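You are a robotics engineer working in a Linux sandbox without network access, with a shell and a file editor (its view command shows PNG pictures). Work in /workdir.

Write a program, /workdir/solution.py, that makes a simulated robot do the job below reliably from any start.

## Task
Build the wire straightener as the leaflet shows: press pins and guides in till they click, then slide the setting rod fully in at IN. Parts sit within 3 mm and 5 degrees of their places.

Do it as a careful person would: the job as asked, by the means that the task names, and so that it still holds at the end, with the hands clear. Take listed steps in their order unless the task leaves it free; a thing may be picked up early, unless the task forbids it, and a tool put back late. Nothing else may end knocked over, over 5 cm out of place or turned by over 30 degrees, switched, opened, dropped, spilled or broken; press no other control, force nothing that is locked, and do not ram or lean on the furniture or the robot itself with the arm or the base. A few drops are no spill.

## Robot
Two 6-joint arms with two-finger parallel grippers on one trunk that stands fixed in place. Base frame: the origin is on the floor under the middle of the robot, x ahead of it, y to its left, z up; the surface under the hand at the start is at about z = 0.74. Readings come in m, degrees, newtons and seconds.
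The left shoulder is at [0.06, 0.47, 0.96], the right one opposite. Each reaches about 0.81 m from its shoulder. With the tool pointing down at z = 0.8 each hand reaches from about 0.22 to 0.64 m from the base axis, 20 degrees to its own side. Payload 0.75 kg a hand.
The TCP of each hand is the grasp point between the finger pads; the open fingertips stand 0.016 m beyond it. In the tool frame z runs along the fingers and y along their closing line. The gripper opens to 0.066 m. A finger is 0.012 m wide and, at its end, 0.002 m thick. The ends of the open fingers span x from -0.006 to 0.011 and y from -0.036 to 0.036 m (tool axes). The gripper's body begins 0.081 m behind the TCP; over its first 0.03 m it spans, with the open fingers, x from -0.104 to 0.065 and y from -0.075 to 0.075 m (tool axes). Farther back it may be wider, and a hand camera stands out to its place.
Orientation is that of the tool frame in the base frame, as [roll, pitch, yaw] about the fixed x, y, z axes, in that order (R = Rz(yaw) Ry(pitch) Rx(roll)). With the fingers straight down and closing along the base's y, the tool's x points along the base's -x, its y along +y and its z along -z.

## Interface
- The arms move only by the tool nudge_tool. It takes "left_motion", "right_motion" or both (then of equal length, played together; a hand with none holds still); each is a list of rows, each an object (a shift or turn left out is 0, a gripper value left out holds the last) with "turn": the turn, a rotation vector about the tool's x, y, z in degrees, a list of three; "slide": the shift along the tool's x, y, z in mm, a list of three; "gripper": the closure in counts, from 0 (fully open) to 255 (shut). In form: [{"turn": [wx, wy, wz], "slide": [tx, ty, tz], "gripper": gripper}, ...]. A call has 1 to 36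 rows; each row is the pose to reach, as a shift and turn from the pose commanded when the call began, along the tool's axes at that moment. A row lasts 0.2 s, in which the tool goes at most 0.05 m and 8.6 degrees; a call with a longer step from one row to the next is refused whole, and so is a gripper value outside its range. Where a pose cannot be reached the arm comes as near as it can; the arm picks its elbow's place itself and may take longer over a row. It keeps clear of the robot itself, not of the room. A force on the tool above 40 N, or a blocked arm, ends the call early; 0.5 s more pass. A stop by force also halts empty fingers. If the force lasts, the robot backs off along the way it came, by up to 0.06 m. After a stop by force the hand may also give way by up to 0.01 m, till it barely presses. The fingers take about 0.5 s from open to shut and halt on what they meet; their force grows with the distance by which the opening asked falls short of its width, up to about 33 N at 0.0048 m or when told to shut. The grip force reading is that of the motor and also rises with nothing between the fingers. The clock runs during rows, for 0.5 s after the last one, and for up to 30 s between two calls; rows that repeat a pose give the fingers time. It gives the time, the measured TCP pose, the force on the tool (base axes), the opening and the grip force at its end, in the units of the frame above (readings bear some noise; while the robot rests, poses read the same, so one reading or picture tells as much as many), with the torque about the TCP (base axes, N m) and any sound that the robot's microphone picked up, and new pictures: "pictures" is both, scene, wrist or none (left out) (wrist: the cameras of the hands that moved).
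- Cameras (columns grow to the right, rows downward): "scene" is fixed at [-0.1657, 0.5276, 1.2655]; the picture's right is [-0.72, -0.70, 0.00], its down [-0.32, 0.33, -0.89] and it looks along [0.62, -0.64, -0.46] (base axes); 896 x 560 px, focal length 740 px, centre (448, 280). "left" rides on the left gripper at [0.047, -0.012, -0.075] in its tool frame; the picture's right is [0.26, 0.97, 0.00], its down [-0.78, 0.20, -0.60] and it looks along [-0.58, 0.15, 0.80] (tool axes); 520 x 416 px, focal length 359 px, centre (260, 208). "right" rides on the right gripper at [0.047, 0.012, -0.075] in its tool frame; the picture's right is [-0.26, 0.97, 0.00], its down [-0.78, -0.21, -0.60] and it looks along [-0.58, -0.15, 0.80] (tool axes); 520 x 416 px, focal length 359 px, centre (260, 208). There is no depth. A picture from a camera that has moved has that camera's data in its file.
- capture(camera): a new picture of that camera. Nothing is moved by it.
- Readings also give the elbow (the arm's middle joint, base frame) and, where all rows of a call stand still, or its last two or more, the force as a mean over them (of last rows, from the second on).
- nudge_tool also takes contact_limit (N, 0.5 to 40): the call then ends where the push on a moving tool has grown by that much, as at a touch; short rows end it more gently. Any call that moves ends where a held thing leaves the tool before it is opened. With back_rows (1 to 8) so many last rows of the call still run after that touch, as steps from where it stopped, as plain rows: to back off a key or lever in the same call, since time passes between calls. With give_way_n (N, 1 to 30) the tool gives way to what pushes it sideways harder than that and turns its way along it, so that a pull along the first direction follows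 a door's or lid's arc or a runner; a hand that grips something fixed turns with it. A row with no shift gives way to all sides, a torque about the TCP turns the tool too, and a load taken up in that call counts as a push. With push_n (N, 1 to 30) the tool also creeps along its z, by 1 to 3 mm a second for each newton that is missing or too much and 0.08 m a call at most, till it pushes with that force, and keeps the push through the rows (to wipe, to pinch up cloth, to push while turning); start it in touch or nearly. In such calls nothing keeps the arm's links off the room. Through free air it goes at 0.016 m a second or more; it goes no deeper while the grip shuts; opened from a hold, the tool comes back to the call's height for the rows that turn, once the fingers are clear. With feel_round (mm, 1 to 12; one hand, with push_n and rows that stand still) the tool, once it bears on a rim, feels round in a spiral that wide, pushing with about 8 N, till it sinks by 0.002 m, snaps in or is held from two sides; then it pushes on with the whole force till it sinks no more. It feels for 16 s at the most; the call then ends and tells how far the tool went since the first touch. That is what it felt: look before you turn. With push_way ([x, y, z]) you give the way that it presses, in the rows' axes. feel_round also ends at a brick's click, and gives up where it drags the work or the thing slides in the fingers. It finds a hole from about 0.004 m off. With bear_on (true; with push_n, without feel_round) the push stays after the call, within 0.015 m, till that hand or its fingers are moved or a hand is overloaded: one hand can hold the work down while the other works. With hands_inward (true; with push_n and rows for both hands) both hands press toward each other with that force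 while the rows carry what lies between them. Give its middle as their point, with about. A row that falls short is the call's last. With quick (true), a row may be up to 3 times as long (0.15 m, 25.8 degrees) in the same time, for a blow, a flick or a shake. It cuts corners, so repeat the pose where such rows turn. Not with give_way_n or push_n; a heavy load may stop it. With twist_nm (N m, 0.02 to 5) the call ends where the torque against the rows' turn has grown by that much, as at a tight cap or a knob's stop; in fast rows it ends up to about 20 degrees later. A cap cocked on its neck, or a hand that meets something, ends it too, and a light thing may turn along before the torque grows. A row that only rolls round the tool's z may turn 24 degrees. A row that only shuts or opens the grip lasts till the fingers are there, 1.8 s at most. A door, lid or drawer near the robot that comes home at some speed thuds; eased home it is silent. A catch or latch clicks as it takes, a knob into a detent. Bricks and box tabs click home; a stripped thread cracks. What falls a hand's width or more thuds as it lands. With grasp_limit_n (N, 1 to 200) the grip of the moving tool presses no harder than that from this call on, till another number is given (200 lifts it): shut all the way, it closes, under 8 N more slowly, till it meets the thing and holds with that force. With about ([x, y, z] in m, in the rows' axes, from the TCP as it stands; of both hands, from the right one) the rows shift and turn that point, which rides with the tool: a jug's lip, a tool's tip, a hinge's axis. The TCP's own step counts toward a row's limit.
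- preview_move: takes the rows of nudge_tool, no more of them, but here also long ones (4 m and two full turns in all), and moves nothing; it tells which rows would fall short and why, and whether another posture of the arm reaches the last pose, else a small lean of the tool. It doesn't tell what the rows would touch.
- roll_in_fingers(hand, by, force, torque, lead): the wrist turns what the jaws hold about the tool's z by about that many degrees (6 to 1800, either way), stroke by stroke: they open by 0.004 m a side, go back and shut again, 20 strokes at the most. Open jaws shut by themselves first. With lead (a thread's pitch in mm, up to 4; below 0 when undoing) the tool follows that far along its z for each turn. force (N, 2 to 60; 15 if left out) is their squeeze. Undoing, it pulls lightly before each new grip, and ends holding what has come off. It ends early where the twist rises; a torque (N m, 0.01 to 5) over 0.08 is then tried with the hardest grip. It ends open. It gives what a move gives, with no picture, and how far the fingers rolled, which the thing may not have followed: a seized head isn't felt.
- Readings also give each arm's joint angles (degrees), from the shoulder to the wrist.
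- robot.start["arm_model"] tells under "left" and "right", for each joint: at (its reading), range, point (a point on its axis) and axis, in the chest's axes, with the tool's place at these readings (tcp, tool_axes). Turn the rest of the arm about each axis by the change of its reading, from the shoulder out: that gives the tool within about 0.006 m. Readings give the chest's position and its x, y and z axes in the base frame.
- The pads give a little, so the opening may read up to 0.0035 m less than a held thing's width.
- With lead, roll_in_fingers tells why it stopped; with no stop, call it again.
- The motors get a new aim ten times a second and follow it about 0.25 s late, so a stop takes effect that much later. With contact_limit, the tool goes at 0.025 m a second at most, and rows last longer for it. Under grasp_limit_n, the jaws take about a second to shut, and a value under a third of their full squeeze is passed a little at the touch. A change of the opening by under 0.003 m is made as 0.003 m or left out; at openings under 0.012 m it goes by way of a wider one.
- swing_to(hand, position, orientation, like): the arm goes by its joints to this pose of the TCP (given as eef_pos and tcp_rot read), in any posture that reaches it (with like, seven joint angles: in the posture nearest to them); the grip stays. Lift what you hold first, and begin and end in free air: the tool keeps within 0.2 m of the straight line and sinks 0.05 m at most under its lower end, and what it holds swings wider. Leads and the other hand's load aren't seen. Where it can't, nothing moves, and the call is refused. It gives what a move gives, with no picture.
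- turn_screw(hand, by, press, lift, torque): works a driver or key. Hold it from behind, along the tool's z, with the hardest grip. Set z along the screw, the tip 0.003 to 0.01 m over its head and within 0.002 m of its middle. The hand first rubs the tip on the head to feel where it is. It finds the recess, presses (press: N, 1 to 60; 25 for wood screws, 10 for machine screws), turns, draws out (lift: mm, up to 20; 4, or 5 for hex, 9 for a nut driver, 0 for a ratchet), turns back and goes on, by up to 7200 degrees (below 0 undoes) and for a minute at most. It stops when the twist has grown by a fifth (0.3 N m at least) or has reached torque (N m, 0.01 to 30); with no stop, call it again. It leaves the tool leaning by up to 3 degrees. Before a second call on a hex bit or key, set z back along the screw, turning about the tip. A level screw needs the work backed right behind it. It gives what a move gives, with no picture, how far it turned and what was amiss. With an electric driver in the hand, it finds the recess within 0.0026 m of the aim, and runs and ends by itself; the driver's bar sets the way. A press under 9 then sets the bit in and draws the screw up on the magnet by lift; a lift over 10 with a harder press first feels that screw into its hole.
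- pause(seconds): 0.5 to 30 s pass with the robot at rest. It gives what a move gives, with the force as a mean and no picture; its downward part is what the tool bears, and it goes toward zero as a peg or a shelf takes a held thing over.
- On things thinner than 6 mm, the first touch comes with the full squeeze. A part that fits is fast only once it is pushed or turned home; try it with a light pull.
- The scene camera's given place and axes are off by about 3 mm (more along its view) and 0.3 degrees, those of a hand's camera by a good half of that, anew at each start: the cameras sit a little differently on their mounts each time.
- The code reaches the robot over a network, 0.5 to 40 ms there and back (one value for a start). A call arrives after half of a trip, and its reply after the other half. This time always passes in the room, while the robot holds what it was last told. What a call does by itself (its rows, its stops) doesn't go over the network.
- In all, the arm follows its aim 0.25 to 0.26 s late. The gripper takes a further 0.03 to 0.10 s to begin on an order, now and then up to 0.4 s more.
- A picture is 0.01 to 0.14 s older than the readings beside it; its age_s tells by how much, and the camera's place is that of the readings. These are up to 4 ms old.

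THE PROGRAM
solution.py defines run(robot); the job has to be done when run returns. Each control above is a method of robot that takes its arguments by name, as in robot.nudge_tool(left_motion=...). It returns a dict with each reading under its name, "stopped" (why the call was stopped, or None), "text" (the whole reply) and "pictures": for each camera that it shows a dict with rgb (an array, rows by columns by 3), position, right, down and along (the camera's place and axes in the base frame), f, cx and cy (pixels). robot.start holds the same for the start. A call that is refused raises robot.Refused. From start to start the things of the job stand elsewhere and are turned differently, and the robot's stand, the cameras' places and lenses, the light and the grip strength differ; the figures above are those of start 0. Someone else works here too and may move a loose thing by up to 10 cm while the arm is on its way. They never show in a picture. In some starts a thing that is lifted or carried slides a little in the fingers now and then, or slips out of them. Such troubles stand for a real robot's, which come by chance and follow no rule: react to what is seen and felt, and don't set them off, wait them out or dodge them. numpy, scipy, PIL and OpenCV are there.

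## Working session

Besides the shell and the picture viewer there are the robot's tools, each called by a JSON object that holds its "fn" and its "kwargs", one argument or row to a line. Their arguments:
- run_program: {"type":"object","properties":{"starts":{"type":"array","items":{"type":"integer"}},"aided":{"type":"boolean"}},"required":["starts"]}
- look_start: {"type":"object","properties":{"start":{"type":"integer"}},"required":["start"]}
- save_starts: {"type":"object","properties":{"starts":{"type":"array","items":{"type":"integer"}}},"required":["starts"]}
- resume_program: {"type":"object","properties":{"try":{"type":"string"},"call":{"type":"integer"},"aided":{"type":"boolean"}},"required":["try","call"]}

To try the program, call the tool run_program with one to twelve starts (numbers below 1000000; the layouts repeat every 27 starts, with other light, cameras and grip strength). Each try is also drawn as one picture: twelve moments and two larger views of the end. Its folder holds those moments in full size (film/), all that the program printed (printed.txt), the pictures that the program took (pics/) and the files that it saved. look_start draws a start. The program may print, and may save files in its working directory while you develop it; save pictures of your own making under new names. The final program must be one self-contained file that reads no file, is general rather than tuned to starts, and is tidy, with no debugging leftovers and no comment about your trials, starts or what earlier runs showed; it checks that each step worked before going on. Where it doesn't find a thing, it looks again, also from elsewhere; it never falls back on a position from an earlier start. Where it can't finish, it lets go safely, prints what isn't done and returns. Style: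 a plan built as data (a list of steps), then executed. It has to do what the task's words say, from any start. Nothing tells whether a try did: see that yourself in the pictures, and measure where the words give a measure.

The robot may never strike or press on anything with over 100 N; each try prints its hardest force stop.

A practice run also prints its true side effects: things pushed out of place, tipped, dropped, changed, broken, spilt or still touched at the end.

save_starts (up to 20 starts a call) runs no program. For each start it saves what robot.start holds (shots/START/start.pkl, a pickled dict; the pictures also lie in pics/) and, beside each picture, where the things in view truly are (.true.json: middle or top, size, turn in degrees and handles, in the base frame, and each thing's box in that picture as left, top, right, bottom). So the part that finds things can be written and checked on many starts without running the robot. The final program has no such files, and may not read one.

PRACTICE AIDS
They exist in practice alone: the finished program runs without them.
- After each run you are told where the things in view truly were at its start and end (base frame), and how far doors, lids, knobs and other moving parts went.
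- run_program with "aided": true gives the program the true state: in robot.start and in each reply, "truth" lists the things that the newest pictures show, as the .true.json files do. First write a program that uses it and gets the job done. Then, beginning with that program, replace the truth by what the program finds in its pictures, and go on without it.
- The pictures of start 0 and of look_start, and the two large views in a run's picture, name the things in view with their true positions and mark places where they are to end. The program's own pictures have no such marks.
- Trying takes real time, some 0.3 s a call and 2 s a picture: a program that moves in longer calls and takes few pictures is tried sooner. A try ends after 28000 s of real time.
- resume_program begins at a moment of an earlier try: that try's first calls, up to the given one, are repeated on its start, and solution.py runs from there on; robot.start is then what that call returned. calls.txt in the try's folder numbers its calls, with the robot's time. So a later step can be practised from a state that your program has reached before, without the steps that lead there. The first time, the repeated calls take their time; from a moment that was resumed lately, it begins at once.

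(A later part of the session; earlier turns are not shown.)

View /workdir/dbg/m0.png

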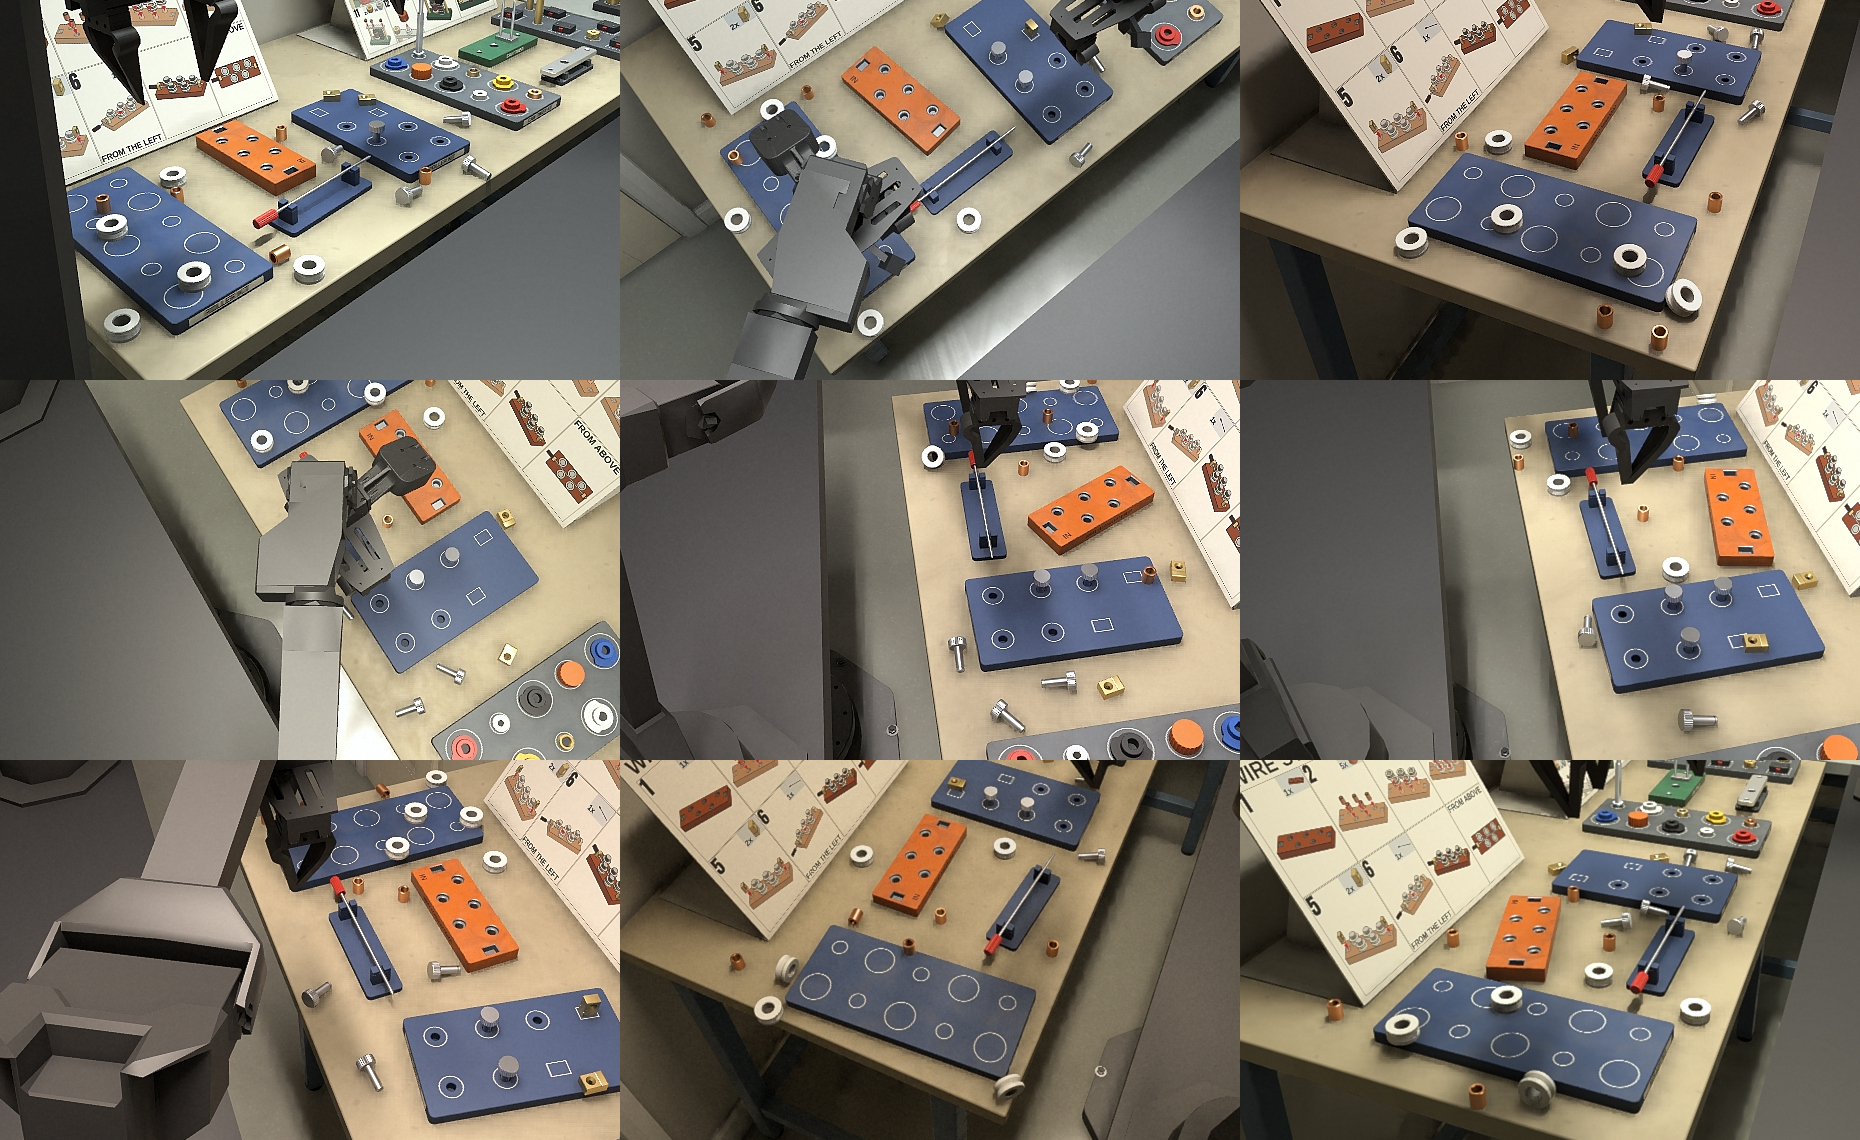

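View /workdir/dbg/m1.png

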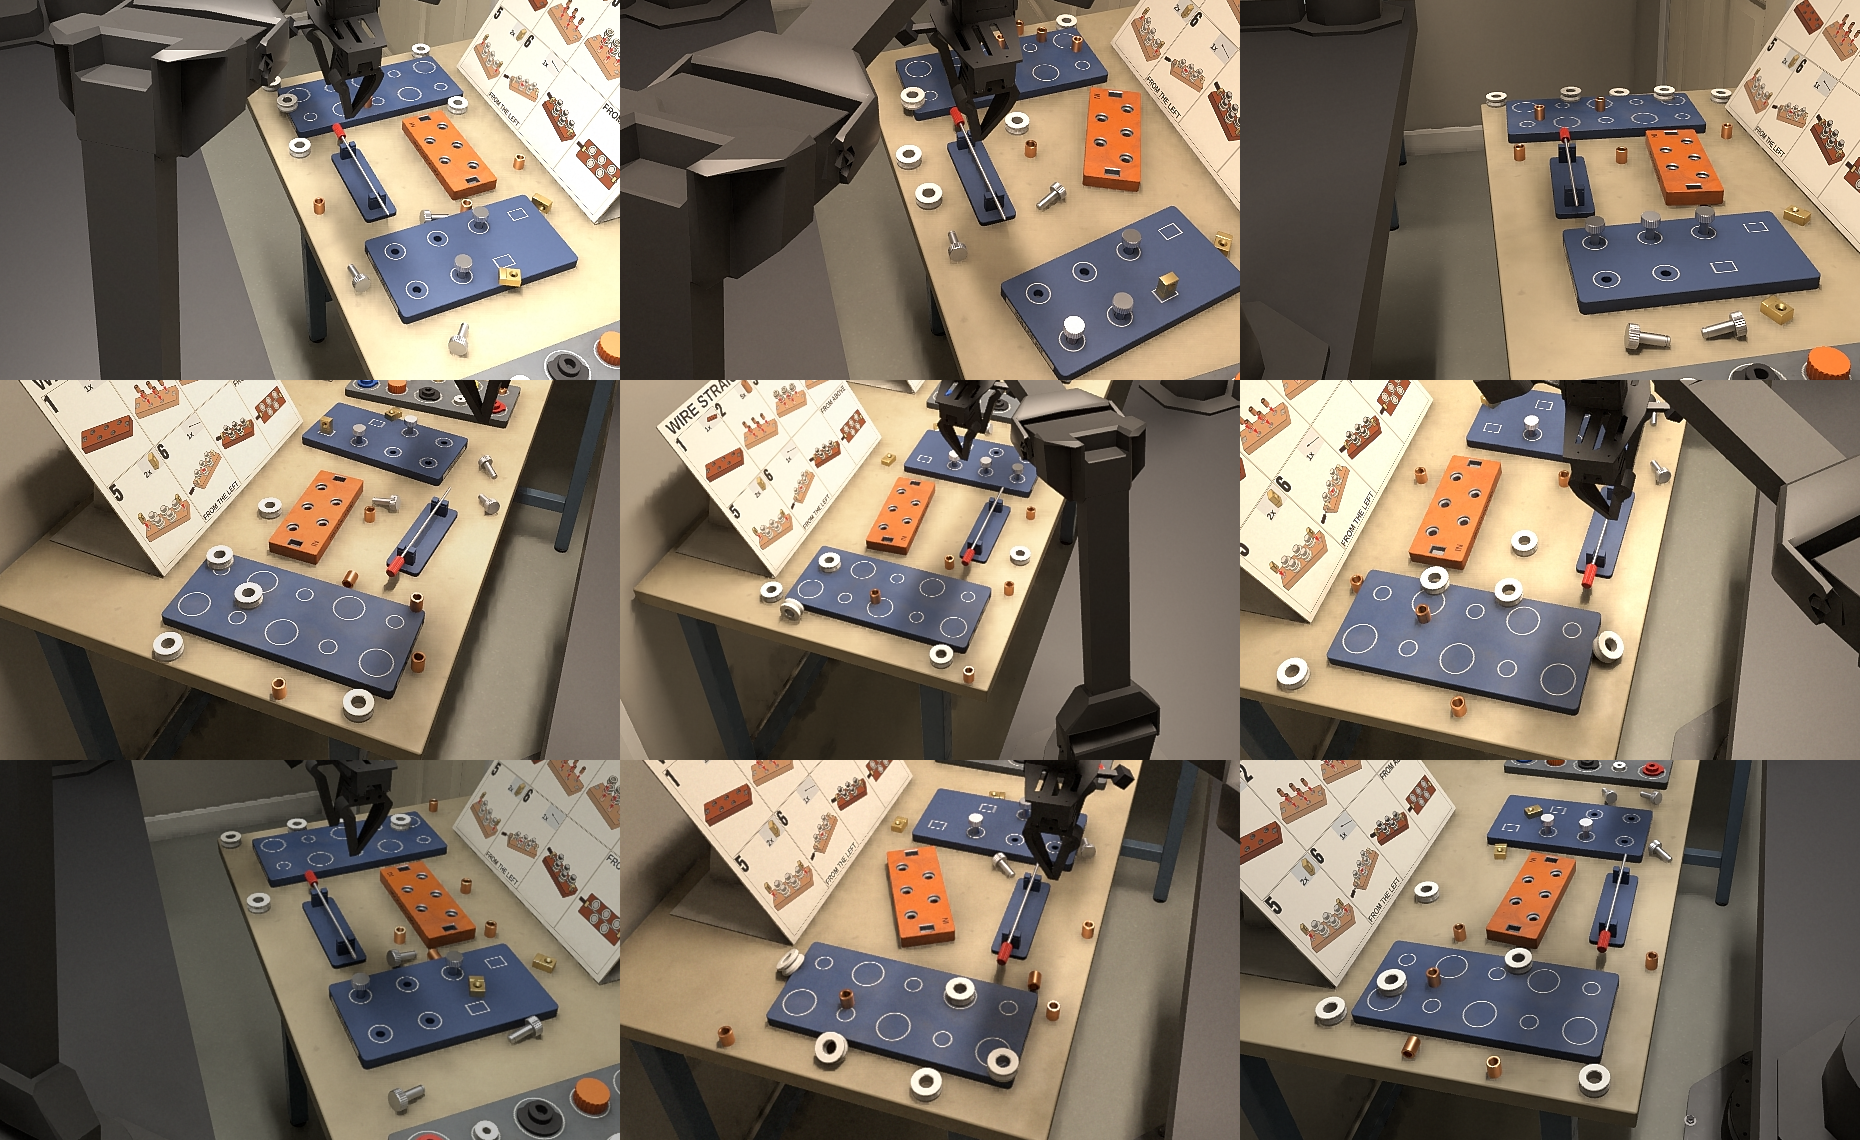

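View /workdir/dbg/m2.png

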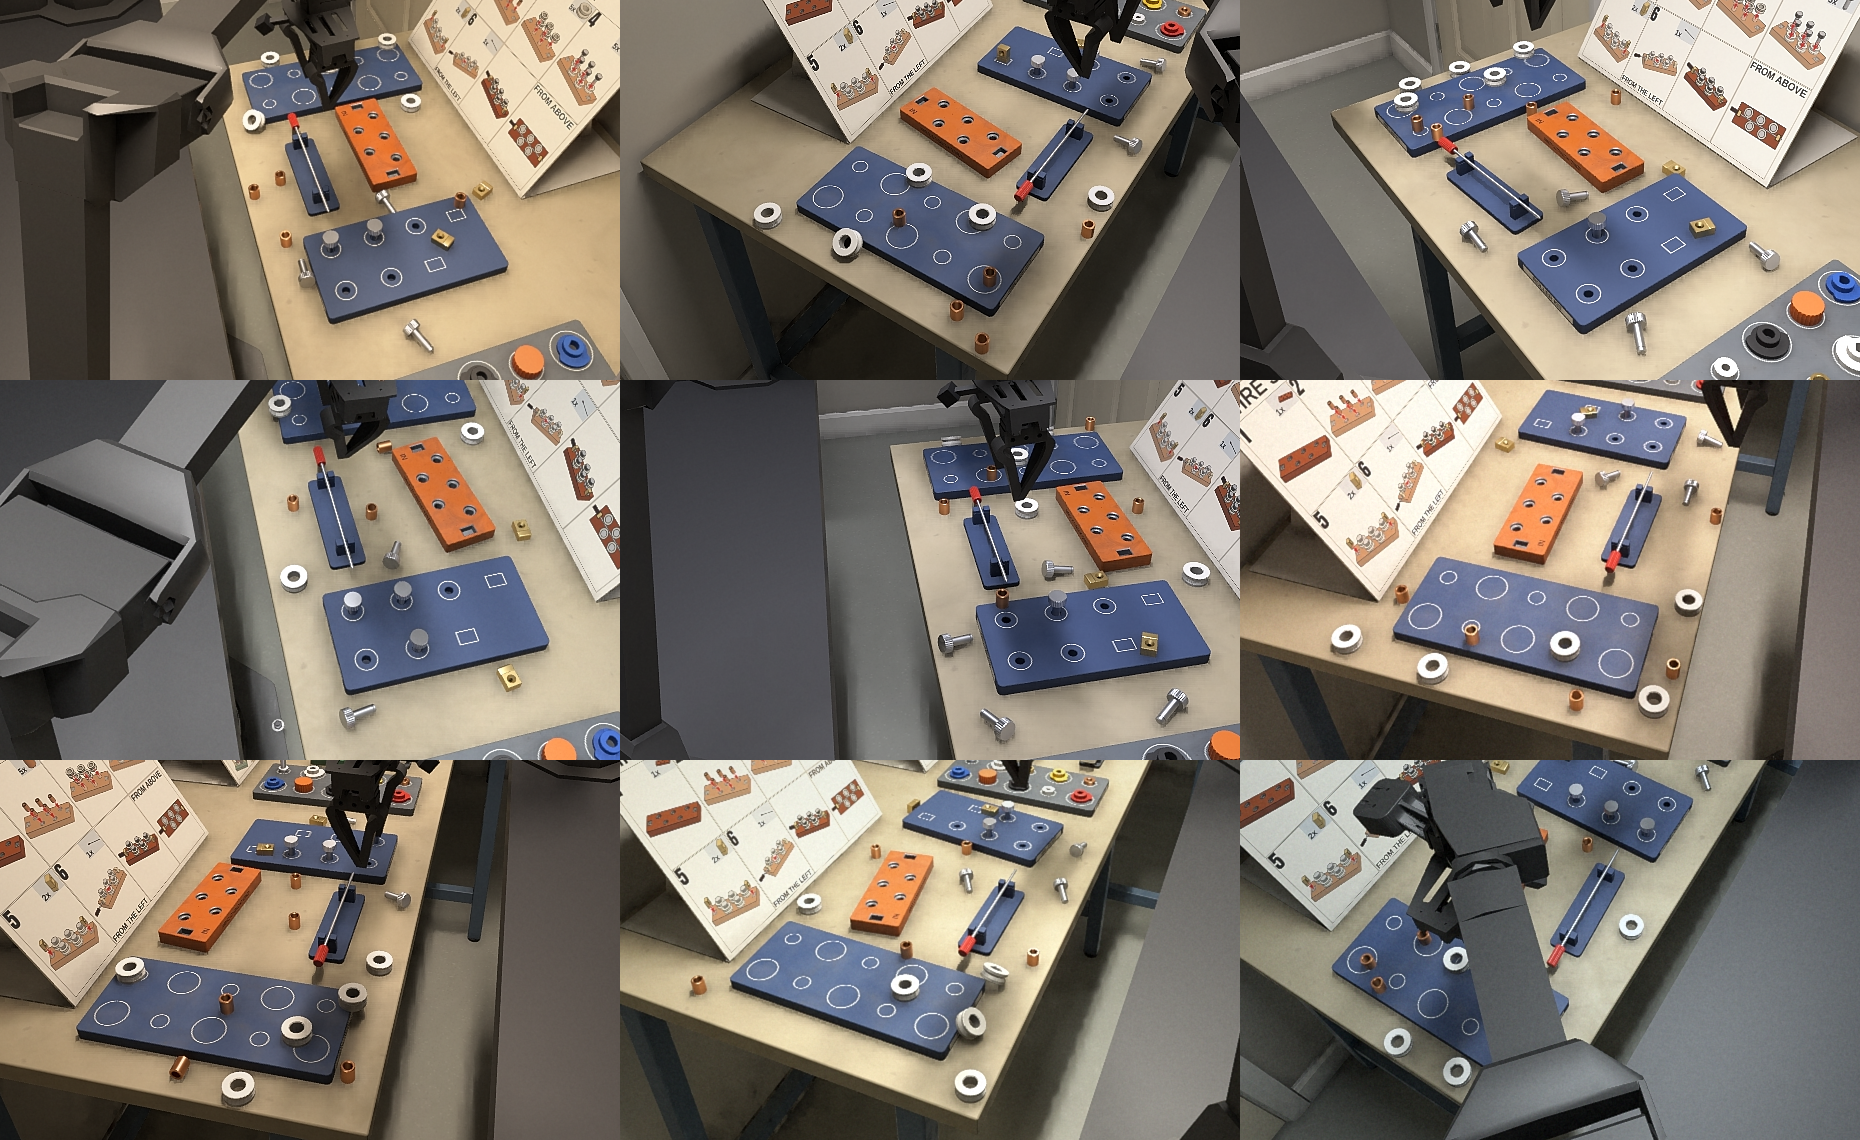

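{"fn": "look_start", "kwargs": {
  "start": 8
}}

```text
time_s: 0.0
left_eef_pos: [0.3679, 0.1977, 1.0421]
left_tcp_rot: [179.5, -0.6, 179.8]
left_ft_force: [-0.8, -0.3, -0.7]
left_ft_torque: [0.0, 0.03, 0.01]
left_gripper_width: 0.0661
left_finger_force: 0.1
left_joint angles: [41.5, 10.6, 0.0, 79.8, 0.0, 90.4, 41.3]
left_elbow: [0.1452, 0.3951, 1.244]
right_eef_pos: [0.3335, -0.1138, 0.9789]
right_tcp_rot: [-179.3, -0.5, -179.8]
right_ft_force: [-0.1, 0.0, -0.3]
right_ft_torque: [0.0, -0.01, 0.02]
right_gripper_width: 0.0661
right_finger_force: 0.1
right_joint angles: [52.5, 19.3, 0.0, 79.2, 0.1, 82.3, 52.2]
right_elbow: [0.1549, -0.347, 1.223]
chest position: [-0.0, -0.0, 0.9602]
chest axes: [[1.0, 0.0, 0.0], [0.0, 1.0, 0.0], [0.0, 0.0, 1.0]]
pictures: runs/003_start8/pics/000_scene.png, runs/003_start8/pics/000_right.png, runs/003_start8/pics/000_left.png
```

```bash
cd /workdir; cat > solution.py <<'EOF'
import numpy as np, os, sys, pickle, time
from scipy.spatial.transform import Rotation as Rot
def pose(r,h):
    return np.array(r[h+'_eef_pos']), Rot.from_euler('xyz',r[h+'_tcp_rot'],degrees=True).as_matrix()
class A:
    def __init__(s,robot):
        s.r=robot; s.last=robot.start
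        s.cmd={h:pose(robot.start,h) for h in ('left','right')}
    def go(s,h,p,R,pic='none',g=None,**kw):
        p0,R0=s.cmd[h]
        d=R0.T@(np.array(p)-p0)*1000; w=Rot.from_matrix(R0.T@R).as_rotvec(degrees=True)
        n=int(max(1,np.ceil(np.linalg.norm(d)/30),np.ceil(np.linalg.norm(w)/7)))
        rows=[{'slide':(d*(i+1)/n).tolist(),'turn':(w*(i+1)/n).tolist()} for i in range(n)]
        if g is not None:
            for r in rows: r['gripper']=g
        t=time.time()
        r=s.r.nudge_tool(**{h+'_motion':rows},pictures=pic,**kw)
        s.cmd[h]=(np.array(p),R); s.last=r
        pm,Rm=pose(r,h)
        print(h,'err',np.round((pm-p)*1000,1),np.round(Rot.from_matrix(Rm@R.T).as_rotvec(degrees=True),1),r['stopped'],r[h+'_ft_force'],r['time_s'],round(time.time()-t,2))
        return r
def D(yaw=0,pitch=0):
    return (Rot.from_euler('z',yaw,degrees=True)*Rot.from_euler('y',-pitch,degrees=True)).as_matrix()@np.diag([-1.,1,-1])
def run(robot):
    print(os.getcwd(), sys.version, os.listdir('.'), os.path.exists('/workdir/solution.py'), os.cpu_count())
    print([k for k in dir(robot) if not k.startswith('__')])
    a=A(robot)
    r=a.go('right',[0.35,-0.3,1.0],D())
    print(r['text']); print(r.keys())
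    r=a.go('left',[0.52,0.08,0.95],D(0,35),'wrist')
    print(r['text']); print(r['truth'] if 'truth' in r else None)
    r=a.go('left',[0.58,0.13,0.93],D(0,35),'wrist')
    r=a.go('left',[0.58,-0.02,0.93],D(0,35),'wrist')
    r=a.go('left',[0.54,0.12,0.88],D(0,25),'wrist')
    r=a.go('left',[0.54,-0.02,0.88],D(0,25),'both')
    r=a.go('left',[0.50,0.0,0.85],D(0,0),'wrist')
    r=a.go('left',[0.52,0.0,0.80],D(0,0),'wrist')
    r=a.go('left',[0.52,0.0,0.85],D(0,-30),'wrist',g=255)
    r=a.go('left',[0.35,0.3,1.0],D(0,0),'none',g=0)
    r=a.go('right',[0.55,-0.17,0.85],D(0,0),'wrist')
    r=a.go('right',[0.57,-0.19,0.80],D(0,0),'wrist')
    r=a.go('right',[0.40,-0.19,0.82],D(0,0),'wrist')
    r=a.go('right',[0.33,-0.12,0.80],D(0,0),'wrist')
    r=a.go('right',[0.35,-0.3,1.0],D(),'both')
    r=robot.capture(camera='left'); print(r.keys(), r['text'])
    print(robot.preview_move(left_motion=[{'slide':[-600,0,0]}]))
EOF
```

```text
(no output)
```

{"fn": "run_program", "kwargs": {
  "starts": [6],
  "aided": true
}}

```text
start 6: the program ran to its end; ended at 27 s after 17 calls; force stops 0; side effects: none; picture: runs/004_start6/film.png
truly, at the start (base frame, m): orange straightener bed middle [0.54, 0.045, 0.751], turned -90.0 degrees; long bronze bush middle [0.412, 0.329, 0.75], turned -137.0 degrees; white grooved roller middle [0.56, 0.244, 0.763], turned -8.0 degrees; long bronze bush middle [0.481, 0.105, 0.75], turned -25.0 degrees; white grooved roller middle [0.63, 0.12, 0.747], turned 105.0 degrees; long bronze bush middle [0.428, 0.142, 0.75], turned -141.0 degrees; white grooved roller middle [0.634, 0.206, 0.763], turned -149.0 degrees; long bronze bush middle [0.542, 0.33, 0.748], turned 9.0 degrees; white grooved roller middle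 [0.503, 0.181, 0.763], turned 115.0 degrees; long bronze bush middle [0.349, 0.33, 0.75], turned -172.0 degrees; white grooved roller middle [0.634, 0.326, 0.747], turned 19.0 degrees; red-handled setting rod middle [0.394, 0.043, 0.77], turned 180.0 degrees; steel axle pin middle [0.317, -0.011, 0.749], turned 28.0 degrees; steel axle pin middle [0.336, -0.14, 0.749], turned -83.0 degrees; steel axle pin middle [0.483, -0.135, 0.764], turned 43.0 degrees; steel axle pin middle [0.471, -0.2, 0.764], turned -85.0 degrees
truly, at the end (base frame, m): orange straightener bed middle [0.54, 0.045, 0.751], turned -90.0 degrees; long bronze bush middle [0.412, 0.329, 0.75], turned -137.0 degrees; white grooved roller middle [0.56, 0.244, 0.763], turned -8.0 degrees; long bronze bush middle [0.428, 0.142, 0.75], turned -141.0 degrees; white grooved roller middle [0.634, 0.206, 0.763], turned -149.0 degrees; long bronze bush middle [0.542, 0.33, 0.748], turned 9.0 degrees; white grooved roller middle [0.503, 0.181, 0.763], turned 115.0 degrees; long bronze bush middle [0.349, 0.33, 0.75], turned -172.0 degrees; white grooved roller middle [0.634, 0.326, 0.747], turned 19.0 degrees; red-handled setting rod middle [0.394, 0.043, 0.77], turned 180.0 degrees; steel axle pin middle [0.336, -0.14, 0.749], turned -83.0 degrees; brass wire guide middle [0.555, -0.242, 0.762], turned -39.0 degrees; brass wire guide middle [0.605, -0.156, 0.769], turned -100.0 degrees; red timer cam middle [0.368, -0.338, 0.762], turned -101.0 degrees; white top bearing middle [0.43, -0.337, 0.756], turned 34.0 degrees; flanged bronze bush middle [0.37, -0.403, 0.754], turned -84.0 degrees
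16 m and 0.0 degrees; no clear posture reaches the last pose from here)', 'truth': [{'name': 'orange straightener bed', 'centre': [0.54, 0.045, 0.751], 'size': [0.18, 0.072, 0.022], 'yaw': -90.0, 'tilt': 0, 'foot_top_z': [0.74, 0.762]}, {'name': 'long bronze bush', 'centre': [0.412, 0.329, 0.75], 'size': [0.016, 0.016, 0.02], 'yaw': -137.0, 'tilt': 0, 'foot_top_z': [0.74, 0.76]}, {'name': 'white grooved roller', 'centre': [0.56, 0.244, 0.763], 'size': [0.034, 0.034, 0.015], 'yaw': -8.0, 'tilt': 0, 'foot_top_z': [0.756, 0.771]}, {'name': 'long bronze bush', 'centre': [0.428, 0.142, 0.75], 'size': [0.016, 0.016, 0.02], 'yaw': -141.0, 'tilt': 0, 'foot_top_z': [0.74, 0.76]}, {'name': 'white grooved roller', 'centre': [0.634, 0.206, 0.763], 'size': [0.034, 0.034, 0.015], 'yaw': -149.0, 'tilt': 0, 'foot_top_z': [0.756, 0.771]}, {'name': 'long bronze bush', 'centre': [0.542, 0.33, 0.748], 'size': [0.016, 0.016, 0.02], 'yaw': 9.0, 'tilt': 90, 'foot_top_z': [0.737, 0.759]}, {'name': 'white grooved roller', 'centre': [0.503, 0.181, 0.763], 'size': [0.034, 0.034, 0.015], 'yaw': 115.0, 'tilt': 0, 'foot_top_z': [0.756, 0.771]}, {'name': 'long bronze bush', 'centre': [0.349, 0.33, 0.75], 'size': [0.016, 0.016, 0.02], 'yaw': -172.0, 'tilt': 0, 'foot_top_z': [0.74, 0.76]}, {'name': 'white grooved roller', 'centre': [0.634, 0.326, 0.747], 'size': [0.034, 0.034, 0.015], 'yaw': 19.0, 'tilt': 0, 'foot_top_z': [0.74, 0.755]}, {'name': 'red-handled setting rod', 'centre': [0.394, 0.043, 0.77], 'size': [0.013, 0.013, 0.208], 'yaw': 180.0, 'tilt': 90, 'foot_top_z': [0.762, 0.778]}, {'name': 'steel axle pin', 'centre': [0.336, -0.14, 0.749], 'size': [0.022, 0.022, 0.04], 'yaw': -83.0, 'tilt': 79, 'foot_top_z': [0.734, 0.763]}, {'name': 'brass wire guide', 'centre': [0.555, -0.242, 0.762], 'size':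 [0.012, 0.018, 0.027], 'yaw': -39.0, 'tilt': 90, 'foot_top_z': [0.756, 0.768]}, {'name': 'brass wire guide', 'centre': [0.605, -0.156, 0.769], 'size': [0.012, 0.018, 0.027], 'yaw': -100.0, 'tilt': 0, 'foot_top_z': [0.756, 0.783]}, {'name': 'red timer cam', 'centre': [0.368, -0.338, 0.762], 'size': [0.037, 0.037, 0.013], 'yaw': -101.0, 'tilt': 0, 'foot_top_z': [0.756, 0.769]}, {'name': 'white top bearing', 'centre': [0.43, -0.337, 0.756], 'size': [0.022, 0.022, 0.015], 'yaw': 34.0, 'tilt': 0, 'foot_top_z': [0.749, 0.764]}, {'name': 'flanged bronze bush', 'centre': [0.37, -0.403, 0.754], 'size': [0.022, 0.022, 0.019], 'yaw': -84.0, 'tilt': 0, 'foot_top_z': [0.745, 0.764]}], 'pictures': {}}
```

```bash
cd /workdir; ls runs/004_start6 runs/004_start6/*/; cut -c1-700 runs/004_start6/printed.txt; cat runs/004_start6/calls.txt | cut -c1-200
```

```text
runs/004_start6:
calls.txt
film
film.png
pics
printed.txt
solution.py

runs/004_start6/film/:
00_0s.png
01_6s.png
02_6s.png
03_11s.png
04_11s.png
05_18s.png
06_18s.png
07_23s.png
08_23s.png
09_27s.png
10_27s.png
11_27s.png

runs/004_start6/pics/:
000_left.json
000_left.png
000_right.json
000_right.png
000_scene.json
000_scene.png
002_left.json
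002_left.png
003_left.json
003_left.png
005_left.json
005_left.png
006_left.json
006_left.png
007_left.json
007_left.png
007_scene.json
007_scene.png
008_left.json
008_left.png
009_left.json
009_left.png
010_left.json
010_left.png
013_right.json
013_right.png
014_right.json
014_right.png
015_right.json
015_right.png
017_right.json
017_right.png
018_right.json
018_right.png
018_scene.json
018_scene.png
019_left.json
019_left.png
/workdir/runs/004_start6 3.13.15 (main, Aug  5 2026, 12:25:43) [GCC 15.3.0] ['.link', 'solution.py', 'printed.txt', 'pics'] True 2
['Refused', '_answer', '_n', 'start']
right err [ 0.4  2.8 -2. ] [ 0.3  0.7 -0.1] None [6.0, 4.5, 2.3] 2.5 2.04
time_s: 2.5
left_eef_pos: [0.3455, 0.2339, 1.0403]
left_tcp_rot: [179.5, -0.8, 179.8]
left_ft_force: [0.7, 0.4, 1.8]
left_ft_torque: [0.1, 0.03, 0.03]
left_gripper_width: 0.0659
left_finger_force: 0.1
left_joint angles: [39.5, 2.8, 0.0, 90.4, 0.1, 87.8, 39.3]
left_elbow: [0.1171, 0.423, 1.257]
right_eef_pos: [0.3504, -0.2972, 0.998]
right_tcp_rot: [179.7, -0.7, 179.9]
right_ft_force: [6.0, 4.5, 2.3]
right_ft_torque: [-0.1, 0.2, 0.01]
right_gripper_width: 0.0659
right_finger_force: 0.0
right_joint angles: [30.4, -2.5, 0.0, 104.9, 0.6, 78.0, 30.3]
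right_elbow: [0.1002, -0.446, 1.2621]
right joints allow a turn about the tool's z of: [140.0, -200.0]
chest position: [0.0002, -0.0003, 0.9599]
chest axes: [[1.0, 0.0, 0.0], [0.0, 1.0, 0.0], [0.0, 0.0, 1.0]]
dict_keys(['stopped', 'text', 'time_s', 'left_eef_pos', 'left_tcp_rot', 'left_ft_force', 'left_ft_torque', 'left_gripper_width', 'left_finger_force', 'left_joint angles', 'left_elbow', 'right_eef_pos', 'right_tcp_rot', 'right_ft_force', 'right_ft_torque', 'right_gripper_width', 'right_finger_force', 'right_joint angles', 'right_elbow', "right joints allow a turn about the tool's z of", 'chest position', 'chest axes', 'truth', 'pictures'])
left err [-1.9  3.8 -1.5] [0.4 0.6 0.1] None [-7.5, 7.0, -1.0] 4.8 3.07
time_s: 4.8
left_eef_pos: [0.5181, 0.0838, 0.9485]
left_tcp_rot: [179.5, 34.4, 179.8]
left_ft_force: [-7.5, 7.0, -1.0]
left_ft_torque: [0.09, 0.2, 0.07]
left_gripper_width: 0.0659
left_finger_force: 0.1
left_joint angles: [48.3, 35.9, 0.0, 64.7, -29.8, 58.9, 59.1]
left_elbow: [0.2087, 0.3029, 1.1679]
right_eef_pos: [0.35, -0.298, 0.9977]
right_tcp_rot: [179.7, -0.7, -180.0]
right_ft_force: [5.4, 3.2, 0.5]
right_ft_torque: [-0.12, 0.11, 0.0]
right_gripper_width: 0.0659
right_finger_force: 0.2
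right_joint angles: [30.4, -2.6, 0.0, 105.1, 0.6, 77.9, 30.2]
right_elbow: [0.0999, -0.4471, 1.2619]
left joints allow a turn about the tool's z of: [230.0, -110.0]
chest position: [0.0002, -0.0003, 0.9599]
chest axes: [[1.0, 0.0, 0.0], [0.0, 1.0, 0.0], [0.0, 0.0, 1.0]]
[{'name': 'orange straightener bed', 'centre': [0.54, 0.045, 0.751], 'size': [0.18, 0.072, 0.022], 'yaw': -90.0, 'tilt': 0, 'foot_top_z': [0.74, 0.762]}, {'name': 'white grooved roller', 'centre': [0.56, 0.244, 0.763], 'size': [0.034, 0.034, 0.015], 'yaw': -8.0, 'tilt': 0, 'foot_top_z': [0.756, 0.771]}, {'name': 'long bronze bush', 'centre': [0.481, 0.105, 0.75], 'size': [0.016, 0.016, 0.02], 'yaw': -25.0, 'tilt': 0, 'foot_top_z': [0.74, 0.76]}, {'name': 'white grooved roller', 'centre': [0.63, 0.12, 0.747], 'size': [0.034, 0.034, 0.015], 'yaw': 105.0, 'tilt': 0, 'foot_top_z': [0.74, 0.755]}, {'name': 'long bronze bush', 'centre': [0.428, 0.142, 0.75], 'size': [0.016, 0.016, 0.02], 'yaw': -1
left err [-0.4  3.6 -1. ] [0.4 0.4 0.4] None [-8.7, 7.2, 0.2] 6.0 1.91
left err [-0.7 62.1 -4.5] [0.6 0.4 0.1] None [-4.6, 5.8, 0.2] 7.6 2.19
left err [ -1.4  61.3 -12.7] [0.8 0.7 0.2] None [9.1, -7.2, -2.9] 9.3 2.12
left err [-2.6 62.1 -0.8] [ 0.1  0.2 -0.1] None [-9.9, 11.2, -1.0] 10.9 3.09
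left err [-2.6 62.5 -2.9] [0.2 0.1 0.1] None [-1.5, 1.2, 1.1] 12.6 2.25
left err [-22.4  62.3  46.1] [0.2 0.1 0.1] None [4.3, -3.8, -0.1] 13.3 1.22
left err [-22.6  62.6  -0.1] [  0.2 -29.8   0. ] None [-4.6, 4.2, 0.8] 14.6 1.96
left err [ -72.8   60.5 -105.4] [ -0.4 -29.9  -0. ] None [2.7, -4.4, 0.4] 17.9 3.14
right err [-0.7 -0.5  0.3] [ 0.5  0.3 -0. ] None [-11.4, -7.9, -0.1] 20.6 3.73
right err [-3.   0.   0.7] [ 0.2  0.7 -0.2] None [-10.0, -6.0, 1.3] 21.5 1.58
right err [-1.5  2.2 -6.4] [-0.2  0.9  0.1] None [6.1, 5.3, -2.5] 23.2 2.33
right err [-2.6 -0.6  2.9] [0.2 0.2 0.2] None [-3.2, -3.3, 1.3] 24.6 1.84
right err [-2.3  0.1 -6.9] [0.  0.8 0. ] None [0.6, -0.3, -4.0] 26.9 4.19
dict_keys(['stopped', 'text', 'taken', 'truth', 'pictures']) taken
{'stopped': None, 'text': 'left hand would fall short: row 1 (row 1: the arm is stretched; short by 0.16 m and 0.0 degrees; no clear posture reaches the last pose from here)', 'left hand would fall short': 'row 1 (row 1: the arm is stretched; short by 0.16 m and 0.0 degrees; no clear posture reaches the last pose from here)', 'truth': [{'name': 'orange straightener bed', 'centre': [0.54, 0.045, 0.751], 'size': [0.18, 0.072, 0.022], 'yaw': -90.0, 'tilt': 0, 'foot_top_z': [0.74, 0.762]}, {'name': 'long bronze bush', 'centre': [0.412, 0.329, 0.75], 'size': [0.016, 0.016, 0.02], 'yaw': -137.0, 'tilt': 0, 'foot_top_z': [0.74, 0.76]}, {'name': 'white grooved roller', 'centre': [0.56, 0.244, 0.763]
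1 2.5 s nudge_tool
2 4.8 s nudge_tool
3 6.0 s nudge_tool
4 7.6 s nudge_tool
5 9.3 s nudge_tool
6 10.9 s nudge_tool
7 12.6 s nudge_tool
8 13.3 s nudge_tool
9 14.6 s nudge_tool
10 17.9 s nudge_tool
11 20.6 s nudge_tool
12 21.5 s nudge_tool
13 23.2 s nudge_tool
14 24.6 s nudge_tool
15 26.9 s nudge_tool
16 27.0 s capture
17 27.1 s preview_move
```

```bash
cd /workdir; cat > mont.py <<'EOF'
import sys
from PIL import Image, ImageDraw
def mont(files,out,cols=3,scale=1.0,rot=False,crop=None):
    ims=[Image.open(f).convert('RGB') for f in files]
    if crop: ims=[i.crop(crop) for i in ims]
    if rot: ims=[i.rotate(180) for i in ims]
    ims=[i.resize((int(i.width*scale),int(i.height*scale)),Image.LANCZOS) for i in ims]
    w=max(i.width for i in ims);h=max(i.height for i in ims)
    rows=(len(ims)+cols-1)//cols
    W=Image.new('RGB',(w*cols,h*rows))
    for k,i in enumerate(ims):
        ImageDraw.Draw(i).text((3,3),files[k].split('/')[-1],fill=(255,0,255))
        W.paste(i,((k%cols)*w,(k//cols)*h))
    W.save(out)
if __name__=='__main__':
    mont(sys.argv[4:],sys.argv[1],int(sys.argv[2]),float(sys.argv[3]))
EOF
python3 -c "
from mont import mont
d='runs/004_start6/pics/'
mont([d+'003_left.png',d+'005_left.png',d+'006_left.png',d+'007_left.png'],'dbg/a.png',2,1.8,True)
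mont([d+x+'.png' for x in ['008_left','010_left','013_right','014_right','015_right','017_right']],'dbg/b.png',3,1.2,True)
"
```

```text
(no output)
```

View /workdir/dbg/a.png

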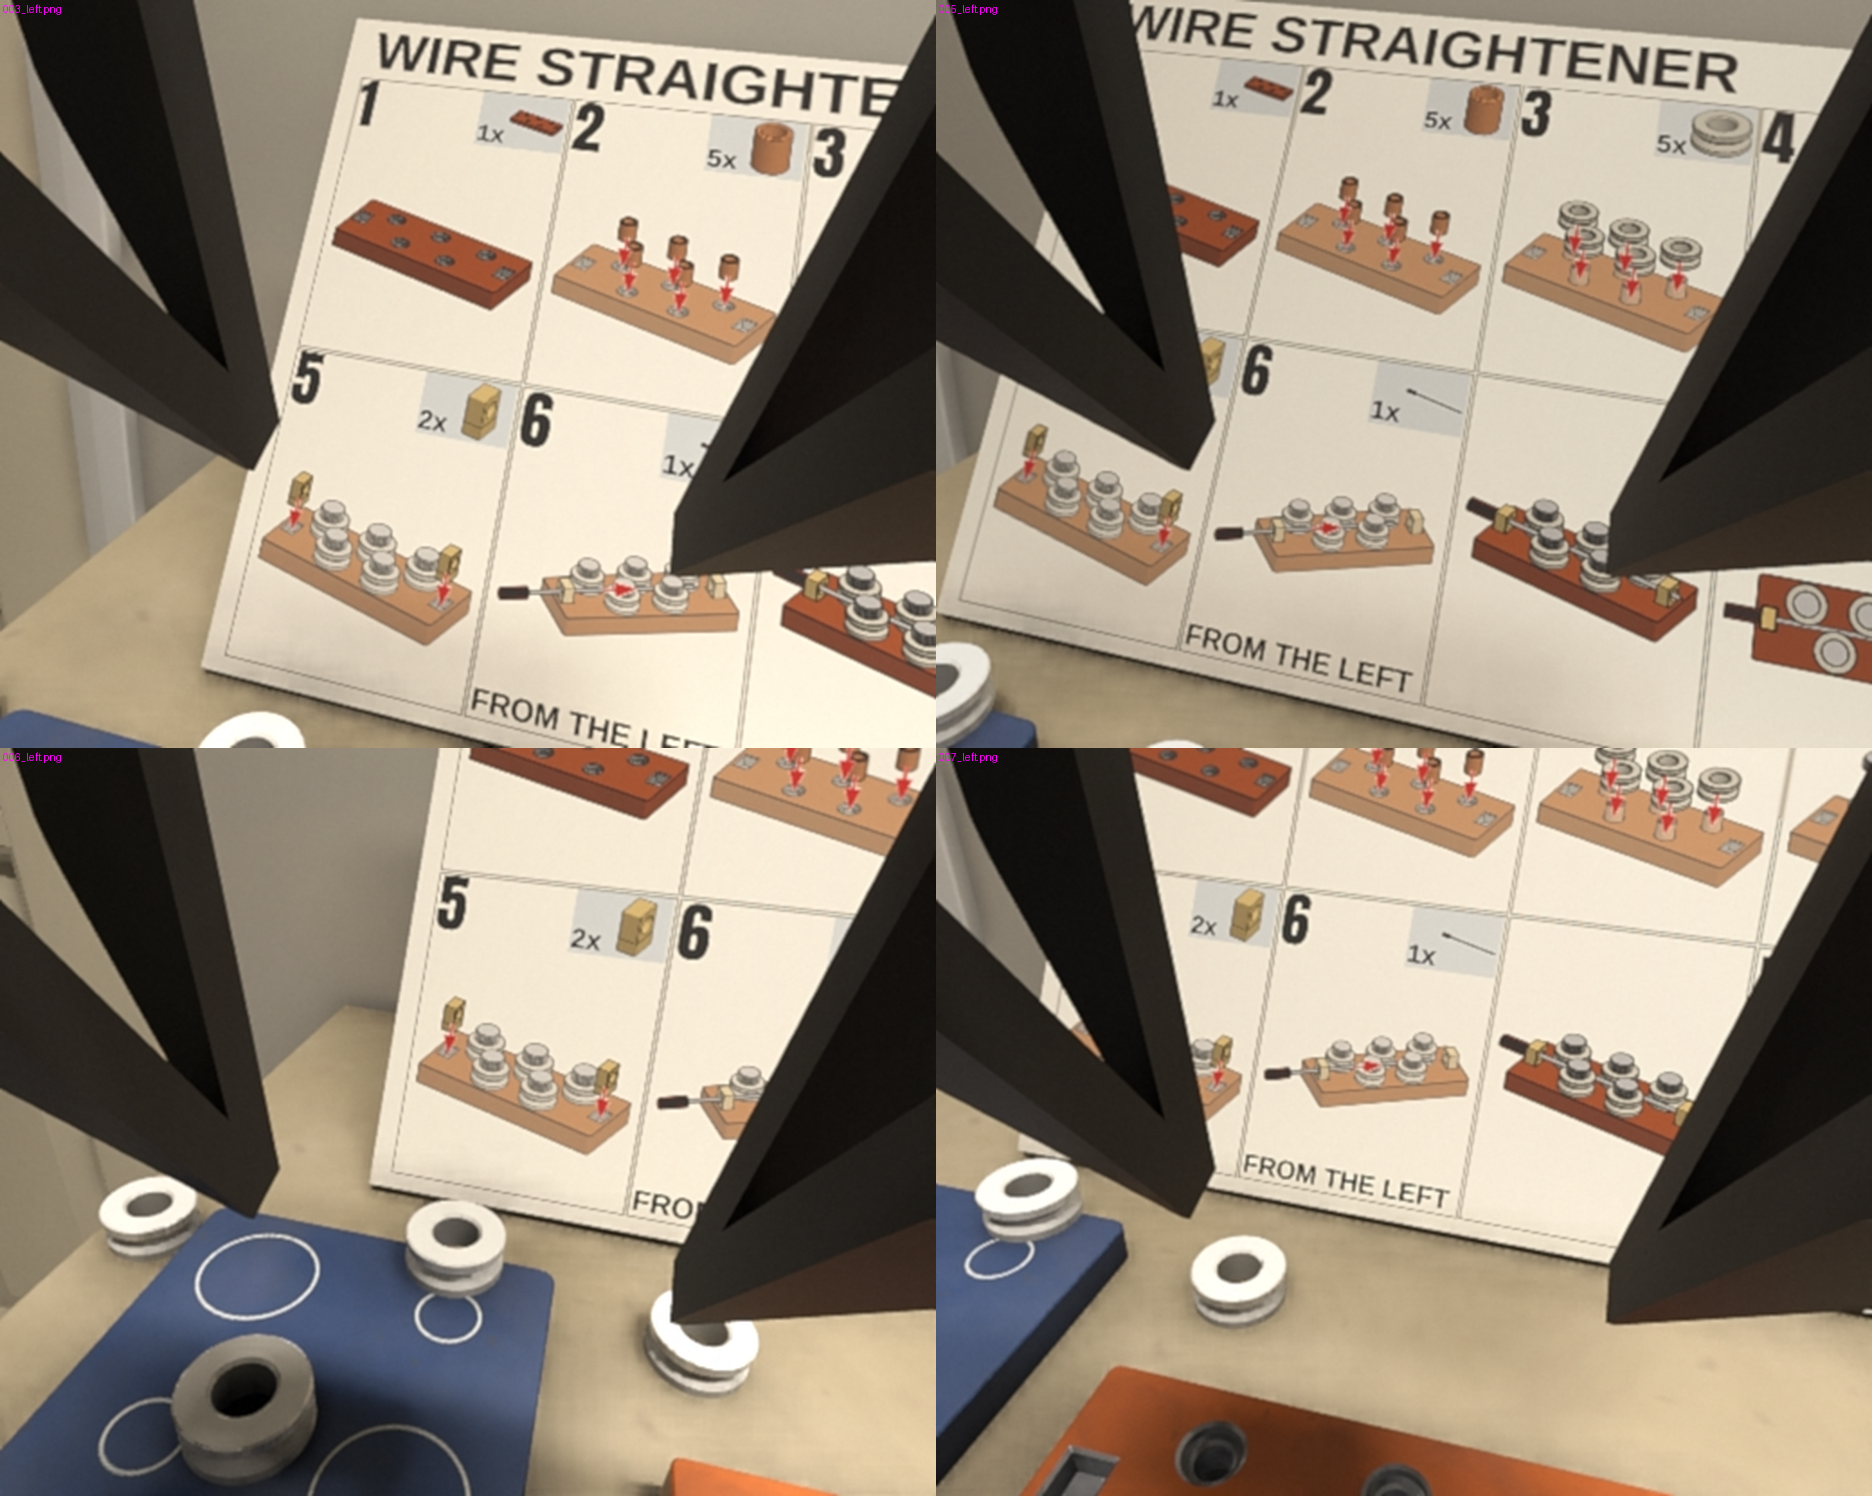

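View /workdir/dbg/b.png

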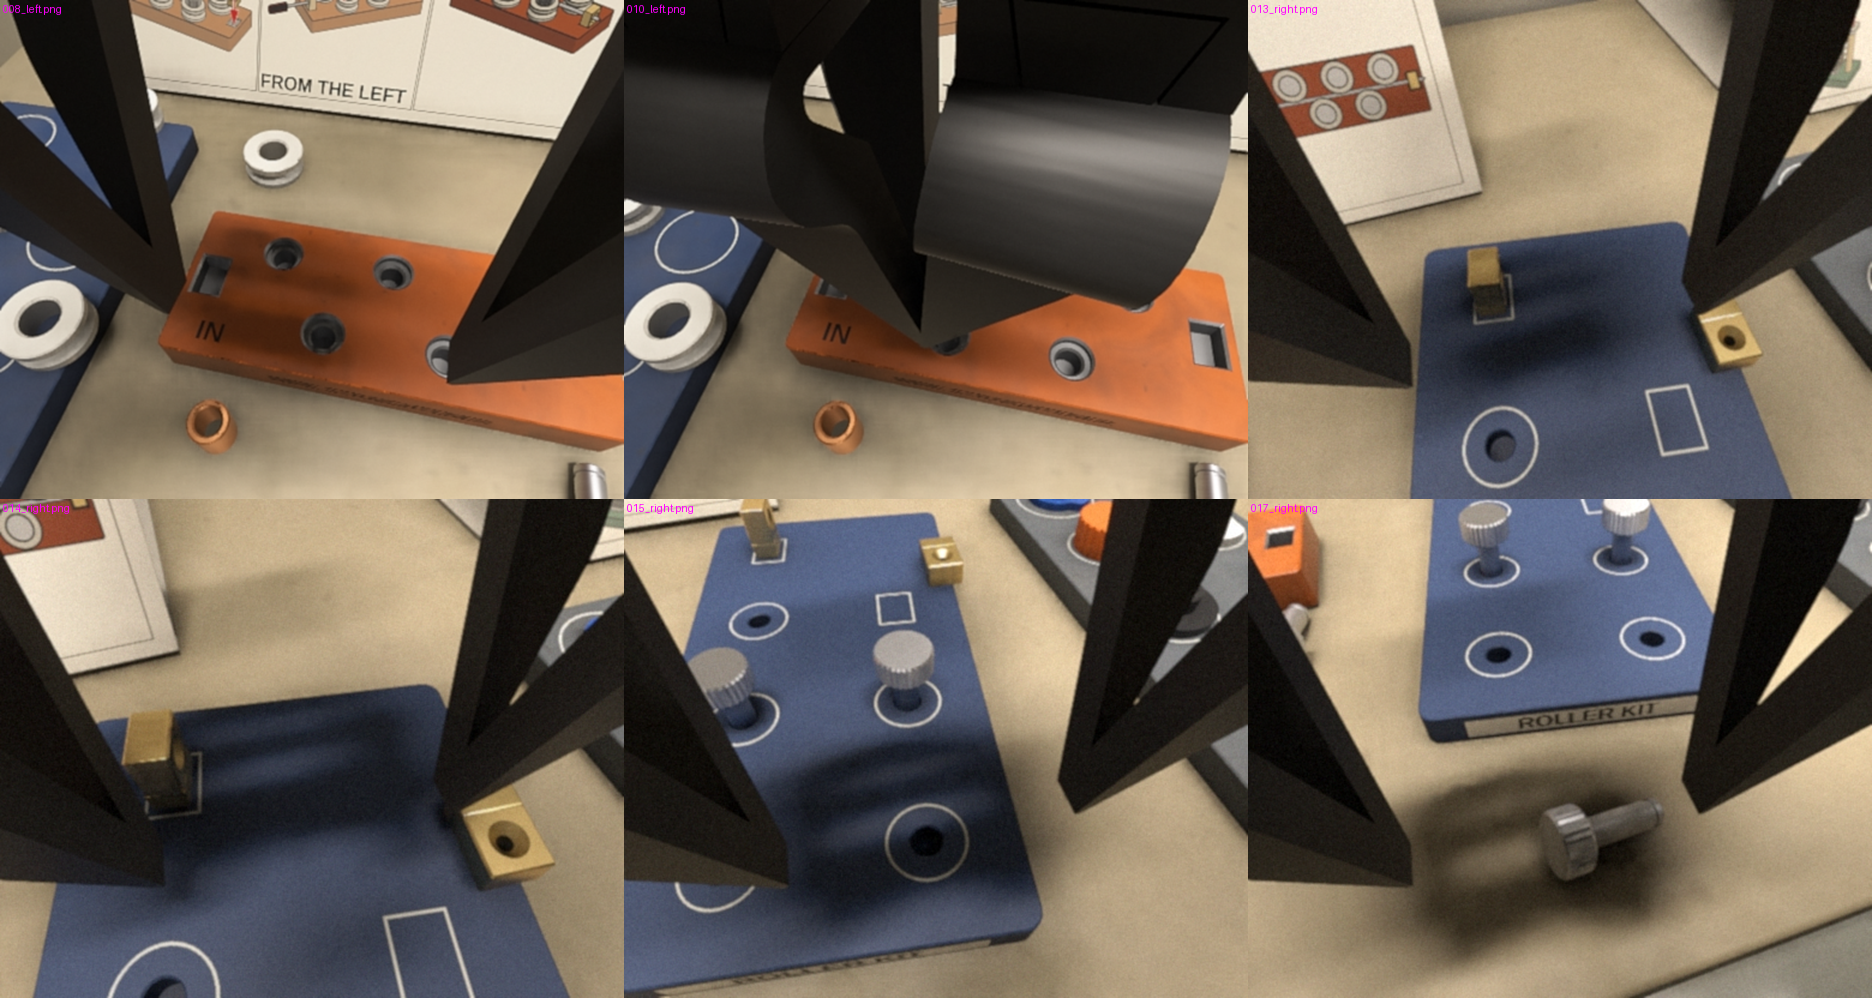

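```bash
cd /workdir; which gcc cc g++ clang tcc; python3 -V; lscpu | egrep 'Model name|Flags' | cut -c1-1500; cat > rect.py <<'EOF'
import pickle, numpy as np, cv2
def rectify(p,z,x0,x1,y0,y1,s):
    xs=np.arange(x1,x0,-s); ys=np.arange(y1,y0,-s)
    X,Y=np.meshgrid(xs,ys,indexing='ij')
    P=np.stack([X,Y,np.full_like(X,z)],-1)-p['position']
    d=P@p['along']
    u=p['cx']+p['f']*(P@p['right'])/d-.5; v=p['cy']+p['f']*(P@p['down'])/d-.5
    return cv2.remap(p['rgb'],u.astype('f4'),v.astype('f4'),cv2.INTER_CUBIC)
if __name__=='__main__':
    ims=[]
    for s in (4,21,12,14):
        p=pickle.load(open(f'shots/{s}/start.pkl','rb'))['pictures']['scene']
        im=rectify(p,0.756,0.2,0.8,-0.5,0.42,0.001)
        for x in np.arange(0.2,0.81,0.1):
            cv2.line(im,(0,int((0.8-x)*1000)),(10,int((0.8-x)*1000)),(255,0,255))
        ims.append(im[:600,:920])
    cv2.imwrite('dbg/a.png',np.vstack([np.hstack(ims[:2]),np.hstack(ims[2:])])[...,::-1])
EOF
python3 rect.py
```

```text
Python 3.13.15which: no gcc in (/usr/local/sbin:/usr/local/bin:/usr/sbin:/usr/bin:/sbin:/bin)
which: no cc in (/usr/local/sbin:/usr/local/bin:/usr/sbin:/usr/bin:/sbin:/bin)
which: no g++ in (/usr/local/sbin:/usr/local/bin:/usr/sbin:/usr/bin:/sbin:/bin)
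which: no clang in (/usr/local/sbin:/usr/local/bin:/usr/sbin:/usr/bin:/sbin:/bin)
which: no tcc in (/usr/local/sbin:/usr/local/bin:/usr/sbin:/usr/bin:/sbin:/bin)
bash: lscpu: command not found
```

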